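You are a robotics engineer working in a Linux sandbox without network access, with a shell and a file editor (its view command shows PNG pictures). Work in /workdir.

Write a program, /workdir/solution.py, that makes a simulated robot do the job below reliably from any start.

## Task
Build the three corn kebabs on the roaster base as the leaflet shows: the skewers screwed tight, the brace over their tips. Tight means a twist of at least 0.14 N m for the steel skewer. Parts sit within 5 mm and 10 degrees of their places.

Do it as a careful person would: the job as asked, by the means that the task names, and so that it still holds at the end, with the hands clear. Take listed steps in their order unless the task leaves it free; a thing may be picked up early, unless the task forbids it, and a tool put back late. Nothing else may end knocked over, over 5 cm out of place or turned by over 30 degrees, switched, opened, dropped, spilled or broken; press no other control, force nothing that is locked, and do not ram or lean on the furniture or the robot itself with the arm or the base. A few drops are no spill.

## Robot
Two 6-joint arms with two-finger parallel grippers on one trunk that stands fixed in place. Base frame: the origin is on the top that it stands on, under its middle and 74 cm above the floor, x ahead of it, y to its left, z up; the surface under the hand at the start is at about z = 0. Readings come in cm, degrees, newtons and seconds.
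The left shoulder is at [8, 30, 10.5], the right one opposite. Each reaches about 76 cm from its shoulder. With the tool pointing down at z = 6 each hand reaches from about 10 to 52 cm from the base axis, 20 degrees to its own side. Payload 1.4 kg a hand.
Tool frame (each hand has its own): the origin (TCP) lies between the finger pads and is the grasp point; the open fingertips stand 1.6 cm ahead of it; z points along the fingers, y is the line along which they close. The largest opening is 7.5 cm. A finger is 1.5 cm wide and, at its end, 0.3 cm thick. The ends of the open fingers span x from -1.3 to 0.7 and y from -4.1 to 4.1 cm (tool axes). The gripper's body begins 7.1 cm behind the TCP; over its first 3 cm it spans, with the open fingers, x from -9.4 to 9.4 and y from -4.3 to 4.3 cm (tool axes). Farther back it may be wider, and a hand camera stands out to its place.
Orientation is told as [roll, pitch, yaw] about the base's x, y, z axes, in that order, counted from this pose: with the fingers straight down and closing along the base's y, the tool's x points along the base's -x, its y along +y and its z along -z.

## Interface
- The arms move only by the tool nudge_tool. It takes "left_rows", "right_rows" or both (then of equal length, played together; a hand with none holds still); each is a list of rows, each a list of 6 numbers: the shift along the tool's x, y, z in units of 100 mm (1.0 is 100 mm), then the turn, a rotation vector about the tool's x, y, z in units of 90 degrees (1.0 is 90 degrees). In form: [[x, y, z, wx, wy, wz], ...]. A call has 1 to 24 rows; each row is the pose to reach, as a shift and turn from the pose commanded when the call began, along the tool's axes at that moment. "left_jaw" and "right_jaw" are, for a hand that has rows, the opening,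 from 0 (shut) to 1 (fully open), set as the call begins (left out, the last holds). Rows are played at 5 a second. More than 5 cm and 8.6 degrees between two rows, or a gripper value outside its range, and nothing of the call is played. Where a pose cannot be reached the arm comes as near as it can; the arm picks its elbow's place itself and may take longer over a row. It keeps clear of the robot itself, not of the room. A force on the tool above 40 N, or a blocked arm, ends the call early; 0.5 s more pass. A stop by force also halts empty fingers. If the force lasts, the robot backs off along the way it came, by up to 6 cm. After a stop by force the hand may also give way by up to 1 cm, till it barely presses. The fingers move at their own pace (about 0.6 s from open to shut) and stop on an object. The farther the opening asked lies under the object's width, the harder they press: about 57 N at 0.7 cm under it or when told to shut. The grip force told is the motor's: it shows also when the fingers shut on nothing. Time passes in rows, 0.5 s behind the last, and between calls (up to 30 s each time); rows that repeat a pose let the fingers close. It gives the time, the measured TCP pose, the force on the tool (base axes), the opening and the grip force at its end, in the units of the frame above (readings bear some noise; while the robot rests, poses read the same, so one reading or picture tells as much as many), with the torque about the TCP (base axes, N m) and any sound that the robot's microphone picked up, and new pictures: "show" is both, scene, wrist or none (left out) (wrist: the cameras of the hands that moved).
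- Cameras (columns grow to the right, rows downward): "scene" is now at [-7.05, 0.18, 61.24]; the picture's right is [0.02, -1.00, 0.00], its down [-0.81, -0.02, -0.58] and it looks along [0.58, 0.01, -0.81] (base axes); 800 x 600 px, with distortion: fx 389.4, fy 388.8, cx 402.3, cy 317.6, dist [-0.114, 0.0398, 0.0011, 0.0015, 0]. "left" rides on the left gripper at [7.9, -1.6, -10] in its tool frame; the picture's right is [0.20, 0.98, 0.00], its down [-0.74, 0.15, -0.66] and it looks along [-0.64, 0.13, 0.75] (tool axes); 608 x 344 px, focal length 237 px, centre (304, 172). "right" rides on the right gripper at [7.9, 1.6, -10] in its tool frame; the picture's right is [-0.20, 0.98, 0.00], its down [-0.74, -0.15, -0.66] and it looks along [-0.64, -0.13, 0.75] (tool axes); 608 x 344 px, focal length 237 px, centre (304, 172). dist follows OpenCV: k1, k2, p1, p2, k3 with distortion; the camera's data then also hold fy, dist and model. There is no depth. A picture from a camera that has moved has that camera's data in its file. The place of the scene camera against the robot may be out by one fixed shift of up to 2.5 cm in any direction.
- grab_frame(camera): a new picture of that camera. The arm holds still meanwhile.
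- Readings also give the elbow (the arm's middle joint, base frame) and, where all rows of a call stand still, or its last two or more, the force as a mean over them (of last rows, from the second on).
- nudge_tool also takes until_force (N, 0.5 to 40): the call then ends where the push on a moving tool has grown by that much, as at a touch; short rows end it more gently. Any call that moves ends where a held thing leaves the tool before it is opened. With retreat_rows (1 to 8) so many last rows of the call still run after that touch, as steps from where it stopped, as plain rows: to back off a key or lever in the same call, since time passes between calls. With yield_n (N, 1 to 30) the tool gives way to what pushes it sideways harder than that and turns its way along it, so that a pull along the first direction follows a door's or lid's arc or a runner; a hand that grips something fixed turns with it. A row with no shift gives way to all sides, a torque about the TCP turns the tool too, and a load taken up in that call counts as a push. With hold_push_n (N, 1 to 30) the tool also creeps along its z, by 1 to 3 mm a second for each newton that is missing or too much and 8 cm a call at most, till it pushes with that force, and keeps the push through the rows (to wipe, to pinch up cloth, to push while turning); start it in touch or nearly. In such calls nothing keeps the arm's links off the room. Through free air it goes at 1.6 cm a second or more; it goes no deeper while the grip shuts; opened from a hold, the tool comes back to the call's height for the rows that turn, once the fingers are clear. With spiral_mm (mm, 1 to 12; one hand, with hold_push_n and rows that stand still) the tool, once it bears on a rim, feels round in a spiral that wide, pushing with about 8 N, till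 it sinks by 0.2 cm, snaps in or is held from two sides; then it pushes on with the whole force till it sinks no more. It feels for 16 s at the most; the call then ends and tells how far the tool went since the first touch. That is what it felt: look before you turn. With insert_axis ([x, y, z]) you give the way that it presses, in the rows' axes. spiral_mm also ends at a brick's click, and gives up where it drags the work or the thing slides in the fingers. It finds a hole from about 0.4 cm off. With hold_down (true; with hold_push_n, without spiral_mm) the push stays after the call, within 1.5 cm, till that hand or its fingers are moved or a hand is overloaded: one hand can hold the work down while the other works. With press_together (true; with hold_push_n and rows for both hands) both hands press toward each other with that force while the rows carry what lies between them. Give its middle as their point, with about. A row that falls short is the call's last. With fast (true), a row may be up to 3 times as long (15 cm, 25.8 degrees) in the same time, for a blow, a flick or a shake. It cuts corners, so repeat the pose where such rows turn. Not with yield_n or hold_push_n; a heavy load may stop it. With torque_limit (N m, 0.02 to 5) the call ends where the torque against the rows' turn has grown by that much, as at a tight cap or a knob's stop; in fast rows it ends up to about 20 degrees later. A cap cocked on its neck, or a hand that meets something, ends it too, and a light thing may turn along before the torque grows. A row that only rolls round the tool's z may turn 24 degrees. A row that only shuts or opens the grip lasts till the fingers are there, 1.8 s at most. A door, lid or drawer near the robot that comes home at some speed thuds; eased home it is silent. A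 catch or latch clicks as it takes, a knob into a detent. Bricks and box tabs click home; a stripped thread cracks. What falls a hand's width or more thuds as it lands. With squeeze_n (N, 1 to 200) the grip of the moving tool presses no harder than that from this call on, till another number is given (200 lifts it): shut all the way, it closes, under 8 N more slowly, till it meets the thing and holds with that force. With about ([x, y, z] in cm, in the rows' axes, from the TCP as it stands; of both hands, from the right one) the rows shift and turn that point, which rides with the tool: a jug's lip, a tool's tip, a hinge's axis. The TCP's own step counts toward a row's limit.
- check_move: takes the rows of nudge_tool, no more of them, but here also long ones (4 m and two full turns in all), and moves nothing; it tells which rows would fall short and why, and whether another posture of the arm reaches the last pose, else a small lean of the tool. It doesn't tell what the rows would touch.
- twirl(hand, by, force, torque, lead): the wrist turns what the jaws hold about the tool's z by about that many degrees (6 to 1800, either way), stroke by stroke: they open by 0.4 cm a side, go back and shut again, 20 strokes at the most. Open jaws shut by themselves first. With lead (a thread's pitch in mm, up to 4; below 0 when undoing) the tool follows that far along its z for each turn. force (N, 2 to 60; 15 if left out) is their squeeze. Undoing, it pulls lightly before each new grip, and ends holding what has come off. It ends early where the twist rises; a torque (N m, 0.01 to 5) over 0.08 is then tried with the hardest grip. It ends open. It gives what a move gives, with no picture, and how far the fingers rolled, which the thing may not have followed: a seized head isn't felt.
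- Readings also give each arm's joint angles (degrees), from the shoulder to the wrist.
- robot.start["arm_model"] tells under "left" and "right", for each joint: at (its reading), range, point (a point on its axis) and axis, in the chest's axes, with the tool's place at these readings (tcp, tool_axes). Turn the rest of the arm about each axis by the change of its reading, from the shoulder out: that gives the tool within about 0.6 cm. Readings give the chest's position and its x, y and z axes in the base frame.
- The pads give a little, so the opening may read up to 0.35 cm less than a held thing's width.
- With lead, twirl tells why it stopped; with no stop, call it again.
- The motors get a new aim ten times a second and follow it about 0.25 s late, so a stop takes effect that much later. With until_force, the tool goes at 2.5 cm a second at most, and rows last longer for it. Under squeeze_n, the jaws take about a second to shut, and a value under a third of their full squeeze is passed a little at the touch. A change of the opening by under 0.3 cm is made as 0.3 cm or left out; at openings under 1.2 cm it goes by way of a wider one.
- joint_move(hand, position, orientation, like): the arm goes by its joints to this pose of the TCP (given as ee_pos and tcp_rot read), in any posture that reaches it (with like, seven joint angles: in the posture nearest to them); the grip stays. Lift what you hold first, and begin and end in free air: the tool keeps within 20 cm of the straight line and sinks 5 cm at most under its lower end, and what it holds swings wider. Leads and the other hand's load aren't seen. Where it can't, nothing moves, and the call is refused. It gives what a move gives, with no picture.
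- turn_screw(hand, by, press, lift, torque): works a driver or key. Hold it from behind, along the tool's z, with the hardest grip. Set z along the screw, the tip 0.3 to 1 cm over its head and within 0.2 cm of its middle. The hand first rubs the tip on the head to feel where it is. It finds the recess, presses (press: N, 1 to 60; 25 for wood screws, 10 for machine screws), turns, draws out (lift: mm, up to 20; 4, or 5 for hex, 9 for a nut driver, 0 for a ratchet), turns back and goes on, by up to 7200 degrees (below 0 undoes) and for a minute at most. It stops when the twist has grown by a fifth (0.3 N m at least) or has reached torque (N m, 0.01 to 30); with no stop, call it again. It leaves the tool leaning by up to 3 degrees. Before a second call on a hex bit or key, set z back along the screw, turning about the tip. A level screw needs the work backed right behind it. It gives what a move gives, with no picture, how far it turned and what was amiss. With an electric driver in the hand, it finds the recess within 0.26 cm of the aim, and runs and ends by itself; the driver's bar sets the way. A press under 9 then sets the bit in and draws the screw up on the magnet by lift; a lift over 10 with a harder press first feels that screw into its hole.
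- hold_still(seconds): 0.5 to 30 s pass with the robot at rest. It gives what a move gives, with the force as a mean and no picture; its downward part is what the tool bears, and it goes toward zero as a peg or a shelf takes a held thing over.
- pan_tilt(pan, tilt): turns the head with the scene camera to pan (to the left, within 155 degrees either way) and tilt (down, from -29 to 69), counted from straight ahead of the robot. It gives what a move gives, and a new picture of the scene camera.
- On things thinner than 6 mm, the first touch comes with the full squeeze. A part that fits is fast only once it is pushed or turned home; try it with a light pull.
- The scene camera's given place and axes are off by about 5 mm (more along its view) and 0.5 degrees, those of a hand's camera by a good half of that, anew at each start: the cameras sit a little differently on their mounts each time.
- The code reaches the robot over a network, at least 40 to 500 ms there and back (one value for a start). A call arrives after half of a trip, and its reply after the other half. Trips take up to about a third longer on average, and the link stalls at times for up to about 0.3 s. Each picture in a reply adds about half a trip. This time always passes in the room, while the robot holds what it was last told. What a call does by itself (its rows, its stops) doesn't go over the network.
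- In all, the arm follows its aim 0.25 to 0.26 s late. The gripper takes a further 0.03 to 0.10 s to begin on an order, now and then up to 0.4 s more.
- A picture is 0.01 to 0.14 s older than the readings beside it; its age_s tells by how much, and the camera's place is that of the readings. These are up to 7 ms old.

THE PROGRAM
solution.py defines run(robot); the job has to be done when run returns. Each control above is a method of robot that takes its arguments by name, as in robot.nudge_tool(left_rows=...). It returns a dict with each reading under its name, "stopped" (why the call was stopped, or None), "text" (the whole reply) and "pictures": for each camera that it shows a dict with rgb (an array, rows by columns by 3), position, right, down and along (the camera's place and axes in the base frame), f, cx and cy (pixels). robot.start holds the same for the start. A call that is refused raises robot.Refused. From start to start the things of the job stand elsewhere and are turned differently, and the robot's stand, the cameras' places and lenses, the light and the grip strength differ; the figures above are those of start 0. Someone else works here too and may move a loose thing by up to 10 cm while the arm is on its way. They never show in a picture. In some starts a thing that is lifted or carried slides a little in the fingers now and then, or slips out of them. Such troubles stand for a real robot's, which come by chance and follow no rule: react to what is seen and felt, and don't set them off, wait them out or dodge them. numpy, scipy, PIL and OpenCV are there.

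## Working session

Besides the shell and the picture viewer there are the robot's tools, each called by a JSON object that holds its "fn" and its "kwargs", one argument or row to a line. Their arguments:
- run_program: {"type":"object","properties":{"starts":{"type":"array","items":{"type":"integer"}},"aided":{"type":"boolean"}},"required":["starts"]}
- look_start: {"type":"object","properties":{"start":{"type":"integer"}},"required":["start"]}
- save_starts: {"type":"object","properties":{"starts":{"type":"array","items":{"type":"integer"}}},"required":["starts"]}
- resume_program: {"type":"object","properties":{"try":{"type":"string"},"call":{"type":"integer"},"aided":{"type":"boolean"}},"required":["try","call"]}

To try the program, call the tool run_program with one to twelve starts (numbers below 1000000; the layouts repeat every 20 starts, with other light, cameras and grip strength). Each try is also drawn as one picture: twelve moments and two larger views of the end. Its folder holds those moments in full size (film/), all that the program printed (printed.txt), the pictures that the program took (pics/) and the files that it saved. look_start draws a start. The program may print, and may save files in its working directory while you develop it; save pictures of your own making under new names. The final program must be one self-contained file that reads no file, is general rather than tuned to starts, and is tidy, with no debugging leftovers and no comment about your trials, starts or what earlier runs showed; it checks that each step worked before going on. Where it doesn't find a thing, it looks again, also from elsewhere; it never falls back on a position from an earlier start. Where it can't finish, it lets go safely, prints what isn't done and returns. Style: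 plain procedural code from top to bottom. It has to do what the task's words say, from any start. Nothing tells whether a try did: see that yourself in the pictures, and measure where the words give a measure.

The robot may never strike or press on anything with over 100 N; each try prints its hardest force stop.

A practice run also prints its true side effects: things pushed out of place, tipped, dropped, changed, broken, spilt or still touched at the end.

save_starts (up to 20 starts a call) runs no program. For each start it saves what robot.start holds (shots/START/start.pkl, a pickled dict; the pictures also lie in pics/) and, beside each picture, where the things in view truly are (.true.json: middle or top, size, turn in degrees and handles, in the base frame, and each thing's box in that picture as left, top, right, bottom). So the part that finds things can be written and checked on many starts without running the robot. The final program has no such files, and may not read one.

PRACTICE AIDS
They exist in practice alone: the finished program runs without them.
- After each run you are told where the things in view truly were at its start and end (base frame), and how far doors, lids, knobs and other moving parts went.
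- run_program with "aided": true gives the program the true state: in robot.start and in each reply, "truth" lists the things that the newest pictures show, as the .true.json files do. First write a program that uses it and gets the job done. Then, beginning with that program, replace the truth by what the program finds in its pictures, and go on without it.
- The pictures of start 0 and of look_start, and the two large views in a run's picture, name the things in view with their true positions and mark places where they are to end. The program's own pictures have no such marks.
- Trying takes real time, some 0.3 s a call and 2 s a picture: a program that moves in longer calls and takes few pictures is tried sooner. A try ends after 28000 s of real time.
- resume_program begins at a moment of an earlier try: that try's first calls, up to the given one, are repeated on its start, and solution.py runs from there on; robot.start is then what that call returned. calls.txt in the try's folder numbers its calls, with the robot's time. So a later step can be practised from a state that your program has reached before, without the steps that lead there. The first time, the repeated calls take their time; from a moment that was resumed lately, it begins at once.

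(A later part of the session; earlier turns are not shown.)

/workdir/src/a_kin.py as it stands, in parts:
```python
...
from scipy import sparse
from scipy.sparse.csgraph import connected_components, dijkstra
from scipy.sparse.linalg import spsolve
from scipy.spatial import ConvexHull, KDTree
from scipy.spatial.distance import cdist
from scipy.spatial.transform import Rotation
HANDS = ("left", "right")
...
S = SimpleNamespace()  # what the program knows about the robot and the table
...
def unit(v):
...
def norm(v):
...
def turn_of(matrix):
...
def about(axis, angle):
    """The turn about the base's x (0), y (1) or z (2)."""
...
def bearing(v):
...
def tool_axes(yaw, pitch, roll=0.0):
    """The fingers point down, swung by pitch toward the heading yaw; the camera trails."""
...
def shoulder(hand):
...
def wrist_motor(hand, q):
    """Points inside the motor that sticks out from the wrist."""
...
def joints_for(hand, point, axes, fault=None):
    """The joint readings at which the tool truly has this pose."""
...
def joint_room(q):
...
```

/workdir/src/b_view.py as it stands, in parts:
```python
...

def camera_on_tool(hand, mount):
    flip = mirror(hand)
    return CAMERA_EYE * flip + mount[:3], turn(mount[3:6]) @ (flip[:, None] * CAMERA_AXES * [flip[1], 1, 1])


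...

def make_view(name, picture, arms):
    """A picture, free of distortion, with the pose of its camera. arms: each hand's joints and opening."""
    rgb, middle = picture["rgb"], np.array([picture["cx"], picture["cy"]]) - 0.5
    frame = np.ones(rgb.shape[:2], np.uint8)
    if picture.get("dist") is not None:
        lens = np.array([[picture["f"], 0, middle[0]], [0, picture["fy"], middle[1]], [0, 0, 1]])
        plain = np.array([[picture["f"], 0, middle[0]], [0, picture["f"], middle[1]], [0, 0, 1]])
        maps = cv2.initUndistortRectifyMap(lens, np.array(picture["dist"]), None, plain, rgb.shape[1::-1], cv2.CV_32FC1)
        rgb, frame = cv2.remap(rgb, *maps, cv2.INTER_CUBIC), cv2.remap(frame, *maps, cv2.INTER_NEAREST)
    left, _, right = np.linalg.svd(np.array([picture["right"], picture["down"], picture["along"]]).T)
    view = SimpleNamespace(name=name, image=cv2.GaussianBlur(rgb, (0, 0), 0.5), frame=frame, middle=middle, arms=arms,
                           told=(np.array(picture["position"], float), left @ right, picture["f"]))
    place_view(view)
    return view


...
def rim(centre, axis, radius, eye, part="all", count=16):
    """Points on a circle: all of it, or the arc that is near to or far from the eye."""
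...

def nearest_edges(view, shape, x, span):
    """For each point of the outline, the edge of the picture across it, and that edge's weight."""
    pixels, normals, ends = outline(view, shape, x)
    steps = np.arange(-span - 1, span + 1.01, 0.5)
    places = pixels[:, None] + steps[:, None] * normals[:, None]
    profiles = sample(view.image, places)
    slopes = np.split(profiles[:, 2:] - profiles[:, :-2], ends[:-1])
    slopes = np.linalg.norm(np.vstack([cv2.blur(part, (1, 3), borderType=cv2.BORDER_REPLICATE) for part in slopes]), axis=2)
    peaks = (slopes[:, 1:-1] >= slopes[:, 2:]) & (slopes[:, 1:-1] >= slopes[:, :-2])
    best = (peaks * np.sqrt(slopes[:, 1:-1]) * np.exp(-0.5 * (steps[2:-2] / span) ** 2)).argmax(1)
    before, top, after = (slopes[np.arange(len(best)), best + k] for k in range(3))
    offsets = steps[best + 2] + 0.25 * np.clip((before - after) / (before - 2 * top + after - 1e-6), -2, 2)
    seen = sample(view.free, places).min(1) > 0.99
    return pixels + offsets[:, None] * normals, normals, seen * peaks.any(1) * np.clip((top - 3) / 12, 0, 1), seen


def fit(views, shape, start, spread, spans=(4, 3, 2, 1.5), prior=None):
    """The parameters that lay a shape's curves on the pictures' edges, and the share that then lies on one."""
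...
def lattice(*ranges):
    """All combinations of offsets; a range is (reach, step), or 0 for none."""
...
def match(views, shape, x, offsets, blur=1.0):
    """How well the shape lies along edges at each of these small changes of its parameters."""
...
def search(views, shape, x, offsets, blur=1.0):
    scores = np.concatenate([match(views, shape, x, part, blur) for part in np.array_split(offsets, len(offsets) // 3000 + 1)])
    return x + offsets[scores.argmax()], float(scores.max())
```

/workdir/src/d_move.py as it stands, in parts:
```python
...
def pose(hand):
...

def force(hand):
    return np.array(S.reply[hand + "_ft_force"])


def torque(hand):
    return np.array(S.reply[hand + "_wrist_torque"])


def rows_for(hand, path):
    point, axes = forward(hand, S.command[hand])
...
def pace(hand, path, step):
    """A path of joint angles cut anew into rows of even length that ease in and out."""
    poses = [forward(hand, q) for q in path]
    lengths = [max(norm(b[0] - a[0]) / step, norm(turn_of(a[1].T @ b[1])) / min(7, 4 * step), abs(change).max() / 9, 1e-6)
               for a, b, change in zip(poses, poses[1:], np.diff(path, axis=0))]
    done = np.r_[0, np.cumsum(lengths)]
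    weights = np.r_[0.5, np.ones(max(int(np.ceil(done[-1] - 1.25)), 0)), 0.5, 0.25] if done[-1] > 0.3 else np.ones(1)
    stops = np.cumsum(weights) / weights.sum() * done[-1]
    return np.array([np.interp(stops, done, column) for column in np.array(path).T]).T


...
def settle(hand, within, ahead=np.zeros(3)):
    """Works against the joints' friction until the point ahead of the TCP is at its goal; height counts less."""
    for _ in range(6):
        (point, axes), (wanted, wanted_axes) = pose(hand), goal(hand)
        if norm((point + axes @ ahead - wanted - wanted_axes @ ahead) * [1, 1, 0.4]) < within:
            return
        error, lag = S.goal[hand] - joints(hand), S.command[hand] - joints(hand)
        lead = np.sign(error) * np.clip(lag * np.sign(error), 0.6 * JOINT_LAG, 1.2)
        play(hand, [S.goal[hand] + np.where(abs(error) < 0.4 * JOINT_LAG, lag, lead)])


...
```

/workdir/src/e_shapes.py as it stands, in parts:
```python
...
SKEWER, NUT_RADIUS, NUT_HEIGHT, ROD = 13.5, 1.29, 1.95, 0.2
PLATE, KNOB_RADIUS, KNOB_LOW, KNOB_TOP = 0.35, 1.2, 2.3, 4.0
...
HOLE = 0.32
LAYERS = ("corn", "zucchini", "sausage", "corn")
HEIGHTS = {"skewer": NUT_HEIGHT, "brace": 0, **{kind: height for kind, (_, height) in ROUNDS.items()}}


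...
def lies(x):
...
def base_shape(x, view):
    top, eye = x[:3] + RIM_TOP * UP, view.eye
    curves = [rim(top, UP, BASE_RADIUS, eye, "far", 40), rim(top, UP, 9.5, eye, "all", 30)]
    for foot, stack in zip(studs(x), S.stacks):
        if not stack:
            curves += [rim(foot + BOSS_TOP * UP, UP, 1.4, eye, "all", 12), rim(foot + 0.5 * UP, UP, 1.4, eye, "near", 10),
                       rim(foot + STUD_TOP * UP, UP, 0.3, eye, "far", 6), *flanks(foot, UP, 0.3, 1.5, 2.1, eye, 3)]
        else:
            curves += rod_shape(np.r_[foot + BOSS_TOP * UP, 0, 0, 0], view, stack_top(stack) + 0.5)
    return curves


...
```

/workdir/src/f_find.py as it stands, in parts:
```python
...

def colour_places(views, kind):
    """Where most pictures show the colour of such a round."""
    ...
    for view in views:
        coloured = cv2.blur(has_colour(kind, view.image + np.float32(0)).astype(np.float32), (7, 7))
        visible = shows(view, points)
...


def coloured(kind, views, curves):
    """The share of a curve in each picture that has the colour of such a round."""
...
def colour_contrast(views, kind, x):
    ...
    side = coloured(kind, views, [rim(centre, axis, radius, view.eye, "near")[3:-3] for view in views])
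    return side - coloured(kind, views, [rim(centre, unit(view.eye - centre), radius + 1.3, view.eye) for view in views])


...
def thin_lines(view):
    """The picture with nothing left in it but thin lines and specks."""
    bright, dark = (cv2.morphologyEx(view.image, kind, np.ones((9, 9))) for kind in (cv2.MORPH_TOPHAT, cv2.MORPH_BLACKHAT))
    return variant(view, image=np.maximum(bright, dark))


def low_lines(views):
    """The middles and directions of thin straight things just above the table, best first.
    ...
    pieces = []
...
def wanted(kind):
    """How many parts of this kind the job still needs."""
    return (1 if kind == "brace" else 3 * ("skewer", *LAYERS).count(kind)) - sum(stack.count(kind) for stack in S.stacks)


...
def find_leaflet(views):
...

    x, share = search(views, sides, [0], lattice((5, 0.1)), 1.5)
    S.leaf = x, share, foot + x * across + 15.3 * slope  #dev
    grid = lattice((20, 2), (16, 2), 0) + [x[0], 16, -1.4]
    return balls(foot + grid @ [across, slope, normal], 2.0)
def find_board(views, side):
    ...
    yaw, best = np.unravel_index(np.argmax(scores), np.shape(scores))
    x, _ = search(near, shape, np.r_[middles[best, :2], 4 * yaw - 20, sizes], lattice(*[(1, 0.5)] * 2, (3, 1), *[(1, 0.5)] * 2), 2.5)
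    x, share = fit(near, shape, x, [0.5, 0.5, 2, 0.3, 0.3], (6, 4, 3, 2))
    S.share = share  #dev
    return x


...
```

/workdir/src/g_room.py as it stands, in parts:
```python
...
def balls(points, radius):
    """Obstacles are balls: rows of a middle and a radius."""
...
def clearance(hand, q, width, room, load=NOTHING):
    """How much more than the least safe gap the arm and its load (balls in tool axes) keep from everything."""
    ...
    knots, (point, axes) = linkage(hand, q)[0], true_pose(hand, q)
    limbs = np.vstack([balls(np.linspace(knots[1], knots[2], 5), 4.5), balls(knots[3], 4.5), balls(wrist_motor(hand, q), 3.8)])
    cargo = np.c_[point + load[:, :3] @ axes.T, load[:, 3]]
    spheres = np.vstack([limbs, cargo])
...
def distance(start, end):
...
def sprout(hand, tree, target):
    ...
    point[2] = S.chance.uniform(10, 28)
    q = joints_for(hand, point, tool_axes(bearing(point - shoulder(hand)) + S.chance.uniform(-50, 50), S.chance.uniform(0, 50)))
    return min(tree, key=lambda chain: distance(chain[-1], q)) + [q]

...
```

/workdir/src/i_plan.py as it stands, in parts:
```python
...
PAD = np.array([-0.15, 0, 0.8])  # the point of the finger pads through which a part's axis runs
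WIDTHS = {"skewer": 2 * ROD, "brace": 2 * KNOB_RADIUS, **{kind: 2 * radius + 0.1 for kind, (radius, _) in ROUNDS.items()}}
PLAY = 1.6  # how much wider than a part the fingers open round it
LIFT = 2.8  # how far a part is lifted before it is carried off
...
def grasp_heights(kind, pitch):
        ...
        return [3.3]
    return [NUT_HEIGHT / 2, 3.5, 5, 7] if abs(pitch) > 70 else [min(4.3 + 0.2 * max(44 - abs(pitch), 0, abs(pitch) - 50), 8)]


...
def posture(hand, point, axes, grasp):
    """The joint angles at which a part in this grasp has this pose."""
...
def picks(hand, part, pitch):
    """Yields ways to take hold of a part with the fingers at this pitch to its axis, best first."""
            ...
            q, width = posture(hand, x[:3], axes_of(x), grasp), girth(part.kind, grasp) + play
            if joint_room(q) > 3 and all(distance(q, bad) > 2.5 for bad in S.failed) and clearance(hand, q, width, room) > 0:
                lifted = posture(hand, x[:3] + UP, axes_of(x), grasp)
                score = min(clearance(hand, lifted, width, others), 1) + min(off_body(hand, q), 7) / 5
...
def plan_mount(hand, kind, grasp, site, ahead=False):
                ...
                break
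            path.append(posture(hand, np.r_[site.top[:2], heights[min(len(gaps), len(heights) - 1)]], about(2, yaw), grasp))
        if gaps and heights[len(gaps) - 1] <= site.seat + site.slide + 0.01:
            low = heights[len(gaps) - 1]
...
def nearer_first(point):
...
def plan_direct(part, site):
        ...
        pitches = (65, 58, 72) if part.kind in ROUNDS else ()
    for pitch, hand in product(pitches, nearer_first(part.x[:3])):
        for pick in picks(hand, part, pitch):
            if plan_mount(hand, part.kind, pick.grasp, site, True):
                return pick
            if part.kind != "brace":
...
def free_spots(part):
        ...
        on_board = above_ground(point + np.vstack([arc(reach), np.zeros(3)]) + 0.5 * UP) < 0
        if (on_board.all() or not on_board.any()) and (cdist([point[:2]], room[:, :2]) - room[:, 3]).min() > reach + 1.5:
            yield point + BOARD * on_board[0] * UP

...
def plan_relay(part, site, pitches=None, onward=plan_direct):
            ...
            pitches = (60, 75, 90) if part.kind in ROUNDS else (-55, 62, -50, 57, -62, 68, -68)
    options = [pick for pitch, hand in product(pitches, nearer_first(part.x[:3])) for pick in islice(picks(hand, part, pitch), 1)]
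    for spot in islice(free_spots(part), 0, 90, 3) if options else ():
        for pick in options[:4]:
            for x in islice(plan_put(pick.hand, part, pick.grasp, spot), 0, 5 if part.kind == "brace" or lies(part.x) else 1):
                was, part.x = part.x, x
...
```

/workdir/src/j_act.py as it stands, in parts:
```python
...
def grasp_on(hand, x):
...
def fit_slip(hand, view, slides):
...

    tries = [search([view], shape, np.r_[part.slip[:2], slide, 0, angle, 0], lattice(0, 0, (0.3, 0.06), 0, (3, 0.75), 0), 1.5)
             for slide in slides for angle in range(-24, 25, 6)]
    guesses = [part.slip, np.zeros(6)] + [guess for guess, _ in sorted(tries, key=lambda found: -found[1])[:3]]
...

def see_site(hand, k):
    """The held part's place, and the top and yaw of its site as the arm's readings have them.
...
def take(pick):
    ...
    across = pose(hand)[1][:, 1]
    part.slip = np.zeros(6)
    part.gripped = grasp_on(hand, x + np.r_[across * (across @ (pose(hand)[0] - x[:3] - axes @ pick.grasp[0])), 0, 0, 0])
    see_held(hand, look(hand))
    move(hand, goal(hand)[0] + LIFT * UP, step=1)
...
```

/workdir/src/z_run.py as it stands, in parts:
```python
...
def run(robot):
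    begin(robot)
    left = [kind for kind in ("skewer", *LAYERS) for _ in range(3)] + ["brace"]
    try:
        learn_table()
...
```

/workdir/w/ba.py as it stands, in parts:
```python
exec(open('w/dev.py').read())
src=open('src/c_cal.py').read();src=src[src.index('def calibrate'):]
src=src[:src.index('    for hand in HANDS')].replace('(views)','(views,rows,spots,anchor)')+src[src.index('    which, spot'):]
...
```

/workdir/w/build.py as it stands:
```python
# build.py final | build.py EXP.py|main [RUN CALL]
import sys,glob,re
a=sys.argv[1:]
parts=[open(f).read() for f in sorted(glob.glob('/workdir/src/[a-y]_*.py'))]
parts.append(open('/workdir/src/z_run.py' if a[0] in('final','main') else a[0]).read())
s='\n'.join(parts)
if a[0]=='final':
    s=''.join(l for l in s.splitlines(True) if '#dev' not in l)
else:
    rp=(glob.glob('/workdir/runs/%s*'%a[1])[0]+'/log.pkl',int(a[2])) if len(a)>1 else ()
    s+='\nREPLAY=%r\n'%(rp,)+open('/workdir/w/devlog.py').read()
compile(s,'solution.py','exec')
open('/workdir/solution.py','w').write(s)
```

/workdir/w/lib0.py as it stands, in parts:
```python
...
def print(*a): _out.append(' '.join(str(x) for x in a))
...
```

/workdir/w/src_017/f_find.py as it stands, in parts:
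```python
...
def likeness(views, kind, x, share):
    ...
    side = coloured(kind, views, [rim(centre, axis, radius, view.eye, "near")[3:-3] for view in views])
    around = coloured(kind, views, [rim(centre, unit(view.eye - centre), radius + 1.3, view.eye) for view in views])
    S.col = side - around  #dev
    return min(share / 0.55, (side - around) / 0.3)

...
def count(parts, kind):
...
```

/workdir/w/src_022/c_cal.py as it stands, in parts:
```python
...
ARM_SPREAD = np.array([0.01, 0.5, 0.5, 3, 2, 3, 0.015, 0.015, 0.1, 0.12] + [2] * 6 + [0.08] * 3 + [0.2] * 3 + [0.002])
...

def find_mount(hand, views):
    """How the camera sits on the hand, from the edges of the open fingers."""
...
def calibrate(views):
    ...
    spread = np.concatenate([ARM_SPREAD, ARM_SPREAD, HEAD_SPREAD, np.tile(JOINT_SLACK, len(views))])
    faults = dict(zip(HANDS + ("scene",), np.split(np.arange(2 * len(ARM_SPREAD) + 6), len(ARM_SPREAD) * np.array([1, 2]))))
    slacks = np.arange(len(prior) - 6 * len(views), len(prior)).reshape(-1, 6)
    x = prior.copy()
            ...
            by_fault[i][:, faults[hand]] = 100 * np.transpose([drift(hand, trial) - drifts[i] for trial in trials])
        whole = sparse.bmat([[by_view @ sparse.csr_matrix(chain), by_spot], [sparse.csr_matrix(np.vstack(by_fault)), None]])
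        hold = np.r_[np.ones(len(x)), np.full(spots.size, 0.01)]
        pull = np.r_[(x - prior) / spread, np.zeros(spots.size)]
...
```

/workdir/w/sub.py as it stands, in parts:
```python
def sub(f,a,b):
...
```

```bash
cd /workdir && python3 - <<'E'
exec(open('w/sub.py').read())
import re
def ren(f,func,a,b):
    s=open('src/'+f).read();i=s.index('def %s('%func);j=s.find('\n\n\n',i);j=len(s) if j<0 else j
    body=s[i:j];out=[];doc=False
    for l in body.split('\n'):
        n=l.count('"""')
        if not doc and not n: l=re.sub(r'(?<![\w.])%s\b(?!=)'%a,b,l)
        if n==1: doc=not doc
        out.append(l)
    open('src/'+f,'w').write(s[:i]+'\n'.join(out)+s[j:])
ren('a_kin.py','inverse','rest','roll')
ren('b_view.py','camera_on_tool','mount','error')
ren('b_view.py','make_view','middle','centre')
ren('b_view.py','place_view','girth','sphere')
ren('b_view.py','flanks','line','spine')
ren('b_view.py','nearest_edges','peaks','crests')
ren('c_cal.py','find_mount','line','edge')
ren('d_move.py','settle','wanted','aim');ren('d_move.py','settle','wanted_axes','aim_axes')
ren('e_shapes.py','built','level','layer')
ren('f_find.py','colour_places','coloured','tinted')
ren('f_find.py','low_lines','line','row')
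ren('g_room.py','route','posture','other')
ren('h_survey.py','stance','distance','reach')
ren('i_plan.py','picks','play','spare')
ren('j_act.py','see_site','drift','stray')
sub('g_room.py','''0.1 * distance(q, other) for other, gap in ends))''','''0.1 * distance(q, near) for near, gap in ends))''')
sub('a_kin.py','connected_components, dijkstra','connected_components')
sub('d_move.py','''def force(hand):
    return np.array(S.reply[hand + "_ft_force"])


def torque(hand):
    return np.array(S.reply[hand + "_wrist_torque"])


''','')
open('w/devlog.py','a').write('''
def force(hand): return np.array(S.reply[hand + "_ft_force"])
def torque(hand): return np.array(S.reply[hand + "_wrist_torque"])
''')
sub('f_find.py','''    x, share = search(views, sides, [0], lattice((5, 0.1)), 1.5)
    S.leaf = x, share, foot + x * across + 15.3 * slope  #dev
''','''    x, _ = search(views, sides, [0], lattice((5, 0.1)), 1.5)
''')
sub('f_find.py','''    x, _ = search(near, shape, np.r_[middles[best, :2], 4 * yaw - 20, sizes], lattice(*[(1, 0.5)] * 2, (3, 1), *[(1, 0.5)] * 2), 2.5)
    x, share = fit(near, shape, x, [0.5, 0.5, 2, 0.3, 0.3], (6, 4, 3, 2))
    S.share = share  #dev
    return x
''','''    offsets = lattice((1, 0.5), (1, 0.5), (3, 1), (1, 0.5), (1, 0.5))
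    x, _ = search(near, shape, np.r_[middles[best, :2], 4 * yaw - 20, sizes], offsets, 2.5)
    return fit(near, shape, x, [0.5, 0.5, 2, 0.3, 0.3], (6, 4, 3, 2))[0]
''')
sub('b_view.py','''    slopes = np.linalg.norm(np.vstack([cv2.blur(part, (1, 3), borderType=cv2.BORDER_REPLICATE) for part in slopes]), axis=2)
''','''    slopes = np.vstack([cv2.blur(part, (1, 3), borderType=cv2.BORDER_REPLICATE) for part in slopes])
    slopes = np.linalg.norm(slopes, axis=2)
''')
sub('b_view.py','''    scores = np.concatenate([match(views, shape, x, part, blur) for part in np.array_split(offsets, len(offsets) // 3000 + 1)])
''','''    batches = np.array_split(offsets, len(offsets) // 3000 + 1)
    scores = np.concatenate([match(views, shape, x, batch, blur) for batch in batches])
''')
sub('c_cal.py','''    faults = dict(zip(HANDS + ("scene",), np.split(np.arange(2 * len(ARM_SPREAD) + 6), len(ARM_SPREAD) * np.array([1, 2]))))
''','''    arm = np.arange(len(ARM_SPREAD))
    faults = {"left": arm, "right": len(arm) + arm, "scene": 2 * len(arm) + np.arange(6)}
''')
sub('c_cal.py','''by_spot], [sparse.csr_matrix(np.vstack(by_fault)), None]])''','''by_spot],
                             [sparse.csr_matrix(np.vstack(by_fault)), None]])''')
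sub('d_move.py','''    lengths = [max(norm(b[0] - a[0]) / step, norm(turn_of(a[1].T @ b[1])) / min(7, 4 * step), abs(change).max() / 9, 1e-6)
''','''    lengths = [max(norm(b[0] - a[0]) / step, norm(turn_of(a[1].T @ b[1])) / min(7, 4 * step),
                   abs(change).max() / 9, 1e-6)
''')
sub('e_shapes.py','''"all", 12), rim(foot + 0.5''','''"all", 12),
                       rim(foot + 0.5''')
sub('f_find.py','''    return side - coloured(kind, views, [rim(centre, unit(view.eye - centre), radius + 1.3, view.eye) for view in views])
''','''    around = coloured(kind, views, [rim(centre, unit(view.eye - centre), radius + 1.3, view.eye) for view in views])
    return side - around
''')
sub('f_find.py','''    bright, dark = (cv2.morphologyEx(view.image, kind, np.ones((9, 9))) for kind in (cv2.MORPH_TOPHAT, cv2.MORPH_BLACKHAT))
''','''    bright = cv2.morphologyEx(view.image, cv2.MORPH_TOPHAT, np.ones((9, 9)))
    dark = cv2.morphologyEx(view.image, cv2.MORPH_BLACKHAT, np.ones((9, 9)))
''')
sub('f_find.py','''    return (1 if kind == "brace" else 3 * ("skewer", *LAYERS).count(kind)) - sum(stack.count(kind) for stack in S.stacks)
''','''    return PARTS.count(kind) - sum(stack.count(kind) for stack in S.stacks)
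''')
sub('e_shapes.py','''LAYERS = ("corn", "zucchini", "sausage", "corn")
''','''LAYERS = ("corn", "zucchini", "sausage", "corn")
PARTS = [kind for kind in ("skewer", *LAYERS) for _ in range(3)] + ["brace"]  # in the leaflet's order
''')
sub('z_run.py','''    left = [kind for kind in ("skewer", *LAYERS) for _ in range(3)] + ["brace"]
''','''    left = list(PARTS)
''')
sub('g_room.py',''' balls(knots[3], 4.5), balls(wrist_motor(hand, q), 3.8)])''',''' balls(knots[3], 4.5),
                       balls(wrist_motor(hand, q), 3.8)])''')
sub('g_room.py','''    q = joints_for(hand, point, tool_axes(bearing(point - shoulder(hand)) + S.chance.uniform(-50, 50), S.chance.uniform(0, 50)))
''','''    yaw = bearing(point - shoulder(hand)) + S.chance.uniform(-50, 50)
    q = joints_for(hand, point, tool_axes(yaw, S.chance.uniform(0, 50)))
''')
sub('i_plan.py','''"brace": 2 * KNOB_RADIUS, **{kind''','''"brace": 2 * KNOB_RADIUS,
          **{kind''')
sub('i_plan.py','''    return [NUT_HEIGHT / 2, 3.5, 5, 7] if abs(pitch) > 70 else [min(4.3 + 0.2 * max(44 - abs(pitch), 0, abs(pitch) - 50), 8)]
''','''    if abs(pitch) > 70:
        return [NUT_HEIGHT / 2, 3.5, 5, 7]
    return [min(4.3 + 0.2 * max(44 - abs(pitch), 0, abs(pitch) - 50), 8)]
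''')
sub('i_plan.py','''            if joint_room(q) > 3 and all(distance(q, bad) > 2.5 for bad in S.failed) and clearance(hand, q, width, room) > 0:
''','''            untried = all(distance(q, bad) > 2.5 for bad in S.failed)
            if joint_room(q) > 3 and untried and clearance(hand, q, width, room) > 0:
''')
sub('i_plan.py','''            path.append(posture(hand, np.r_[site.top[:2], heights[min(len(gaps), len(heights) - 1)]], about(2, yaw), grasp))
''','''            height = heights[min(len(gaps), len(heights) - 1)]
            path.append(posture(hand, np.r_[site.top[:2], height], about(2, yaw), grasp))
''')
sub('i_plan.py','''        if (on_board.all() or not on_board.any()) and (cdist([point[:2]], room[:, :2]) - room[:, 3]).min() > reach + 1.5:
''','''        gap = (cdist([point[:2]], room[:, :2]) - room[:, 3]).min()
        if (on_board.all() or not on_board.any()) and gap > reach + 1.5:
''')
sub('i_plan.py',''' nearer_first(part.x[:3])) for pick in islice(picks(hand, part, pitch), 1)]
''',''' nearer_first(part.x[:3]))
               for pick in islice(picks(hand, part, pitch), 1)]
    turns = 5 if part.kind == "brace" or lies(part.x) else 1
''')
sub('i_plan.py','''spot), 0, 5 if part.kind == "brace" or lies(part.x) else 1):''','''spot), turns):''')
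sub('j_act.py','''    tries = [search([view], shape, np.r_[part.slip[:2], slide, 0, angle, 0], lattice(0, 0, (0.3, 0.06), 0, (3, 0.75), 0), 1.5)
''','''    offsets = lattice(0, 0, (0.3, 0.06), 0, (3, 0.75), 0)
    tries = [search([view], shape, np.r_[part.slip[:2], slide, 0, angle, 0], offsets, 1.5)
''')
sub('j_act.py','''    part.slip = np.zeros(6)
    part.gripped = grasp_on(hand, x + np.r_[across * (across @ (pose(hand)[0] - x[:3] - axes @ pick.grasp[0])), 0, 0, 0])
''','''    centring = across * (across @ (pose(hand)[0] - point))
    part.slip, part.gripped = np.zeros(6), grasp_on(hand, x + np.r_[centring, 0, 0, 0])
''')
E
cat > w/lint.py <<'E'
import ast,re,collections,builtins
src=open('/workdir/solution.py').read();t=ast.parse(src)
uses=collections.Counter(n.id for n in ast.walk(t) if isinstance(n,ast.Name) and isinstance(n.ctx,ast.Load))
top=set()
for n in t.body:
    if isinstance(n,(ast.FunctionDef,ast.ClassDef)): top.add(n.name)
    elif isinstance(n,ast.Assign): top|={m.id for x in n.targets for m in ast.walk(x) if isinstance(m,ast.Name)}
    elif isinstance(n,(ast.Import,ast.ImportFrom)): top|={a.asname or a.name for a in n.names}
print('unused top',[k for k in top if not uses[k]])
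for f in t.body:
    if isinstance(f,ast.FunctionDef):
        st={n.id for n in ast.walk(f) if isinstance(n,ast.Name) and isinstance(n.ctx,ast.Store)}|{a.arg for n in ast.walk(f) if isinstance(n,ast.arguments) for a in n.args+([n.kwarg] if n.kwarg else [])+([n.vararg] if n.vararg else [])}|{n.name for n in ast.walk(f) if isinstance(n,(ast.FunctionDef,ast.ExceptHandler)) and n is not f and n.name}
        ld={n.id for n in ast.walk(f) if isinstance(n,ast.Name) and isinstance(n.ctx,ast.Load)}
        u=st-ld-{'_','view'};m=ld-st-top-set(dir(builtins));sh=st&top
        if u or m or sh: print(f.name,'unused',u or '','missing',m or '','shadows',sh or '')
print('long lines',[l for l in src.split('\n') if len(l)>120])
E
python3 w/build.py final; python3 w/lint.py; diff <(cat w/src_022/[a-z]_*.py) <(cat src/[a-z]_*.py) | grep '^>' | grep -E "roll|error|centre|sphere|spine|crests|edge|aim|layer|tinted|row|reach|spare|stray" | cut -c1-150
```

```text
unused top ['run']
long lines []
>     roll = (about(2, swing) @ about(1, np.degrees(pitch)) @ about(0, side) @ TOOL_DOWN).T @ axes
>                      side, -bearing(roll[:, 0])])
> def camera_on_tool(hand, error):
>     return CAMERA_EYE * flip + error[:3], turn(error[3:6]) @ (flip[:, None] * CAMERA_AXES * [flip[1], 1, 1])
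>     rgb, centre = picture["rgb"], np.array([picture["cx"], picture["cy"]]) - 0.5
>         lens = np.array([[picture["f"], 0, centre[0]], [0, picture["fy"], centre[1]], [0, 0, 1]])
>         plain = np.array([[picture["f"], 0, centre[0]], [0, picture["f"], centre[1]], [0, 0, 1]])
>     view = SimpleNamespace(name=name, image=cv2.GaussianBlur(rgb, (0, 0), 0.5), frame=frame, middle=centre, arms=arms,
>             sphere = unit(lattice((1, 1), (1, 1), (1, 1)))
>                 hide(view, np.vstack([end + radius * sphere for end in ends]))
>     spine = foot + np.outer(np.linspace(low, high, count), axis)
>     return [spine + across, spine - across]
>     crests = (slopes[:, 1:-1] >= slopes[:, 2:]) & (slopes[:, 1:-1] >= slopes[:, :-2])
>     best = (crests * np.sqrt(slopes[:, 1:-1]) * np.exp(-0.5 * (steps[2:-2] / span) ** 2)).argmax(1)
>     return pixels + offsets[:, None] * normals, normals, seen * crests.any(1) * np.clip((top - 3) / 12, 0, 1), seen
>         return [(edge - eye - x[:3]) @ turn(x[3:]) + eye for edge in lines]
>         (point, axes), (aim, aim_axes) = pose(hand), goal(hand)
>         if norm((point + axes @ ahead - aim - aim_axes @ ahead) * [1, 1, 0.4]) < within:
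>     return [SimpleNamespace(kind=kind, x=seat(kind, k, stack[:layer]))
>             for k, stack in enumerate(S.stacks) for layer, kind in enumerate(stack)]
>         tinted = cv2.blur(has_colour(kind, view.image + np.float32(0)).astype(np.float32), (7, 7))
>         votes, seen = votes + visible * sample(tinted, project(view, points)), seen + visible
>     around = coloured(kind, views, [rim(centre, unit(view.eye - centre), radius + 1.3, view.eye) for view in views])
>     return [(row[:3], row[3:] / 5) for row in peaks(lines, votes[best] / (seen + 3), 2.5, 0.15, 24)]
>     """Finds the loose parts. Crowds of spots above the table that belong to no known thing are clutter."""
> def stance(hand, swing, reach, height, yaw, pitch):
>     point = shoulder(hand) * [1, 1, 0] + reach * heading(swing) + height * UP
>         for higher, spare in ((0, PLAY), (0, 1.0), (0.35, 1.0)) + ((0.55, 1.0),) * lies(part.x):
>             q, width = posture(hand, x[:3], axes_of(x), grasp), girth(part.kind, grasp) + spare
>                 score += ease(q) + spare / 2 - higher - height / 4
>         if (on_board.all() or not on_board.any()) and gap > reach + 1.5:
>         stray, shift = np.r_[p[6:9], 0, 0, 0], np.r_[p[9:11], 0, 0, 0, p[11]]
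>             return base_shape(S.base + shift - stray * (view.name == hand), view)
>         return SHAPES[part.kind](held_place(hand, p) + stray * (view.name != hand), view)
>     One that has fallen into the dish comes first, before the stacks grow round it."""
```

```bash
cd /workdir && python3 w/build.py final && cp solution.py w/final_023.py && cp -r src w/src_023
```

```text
(no output)
```

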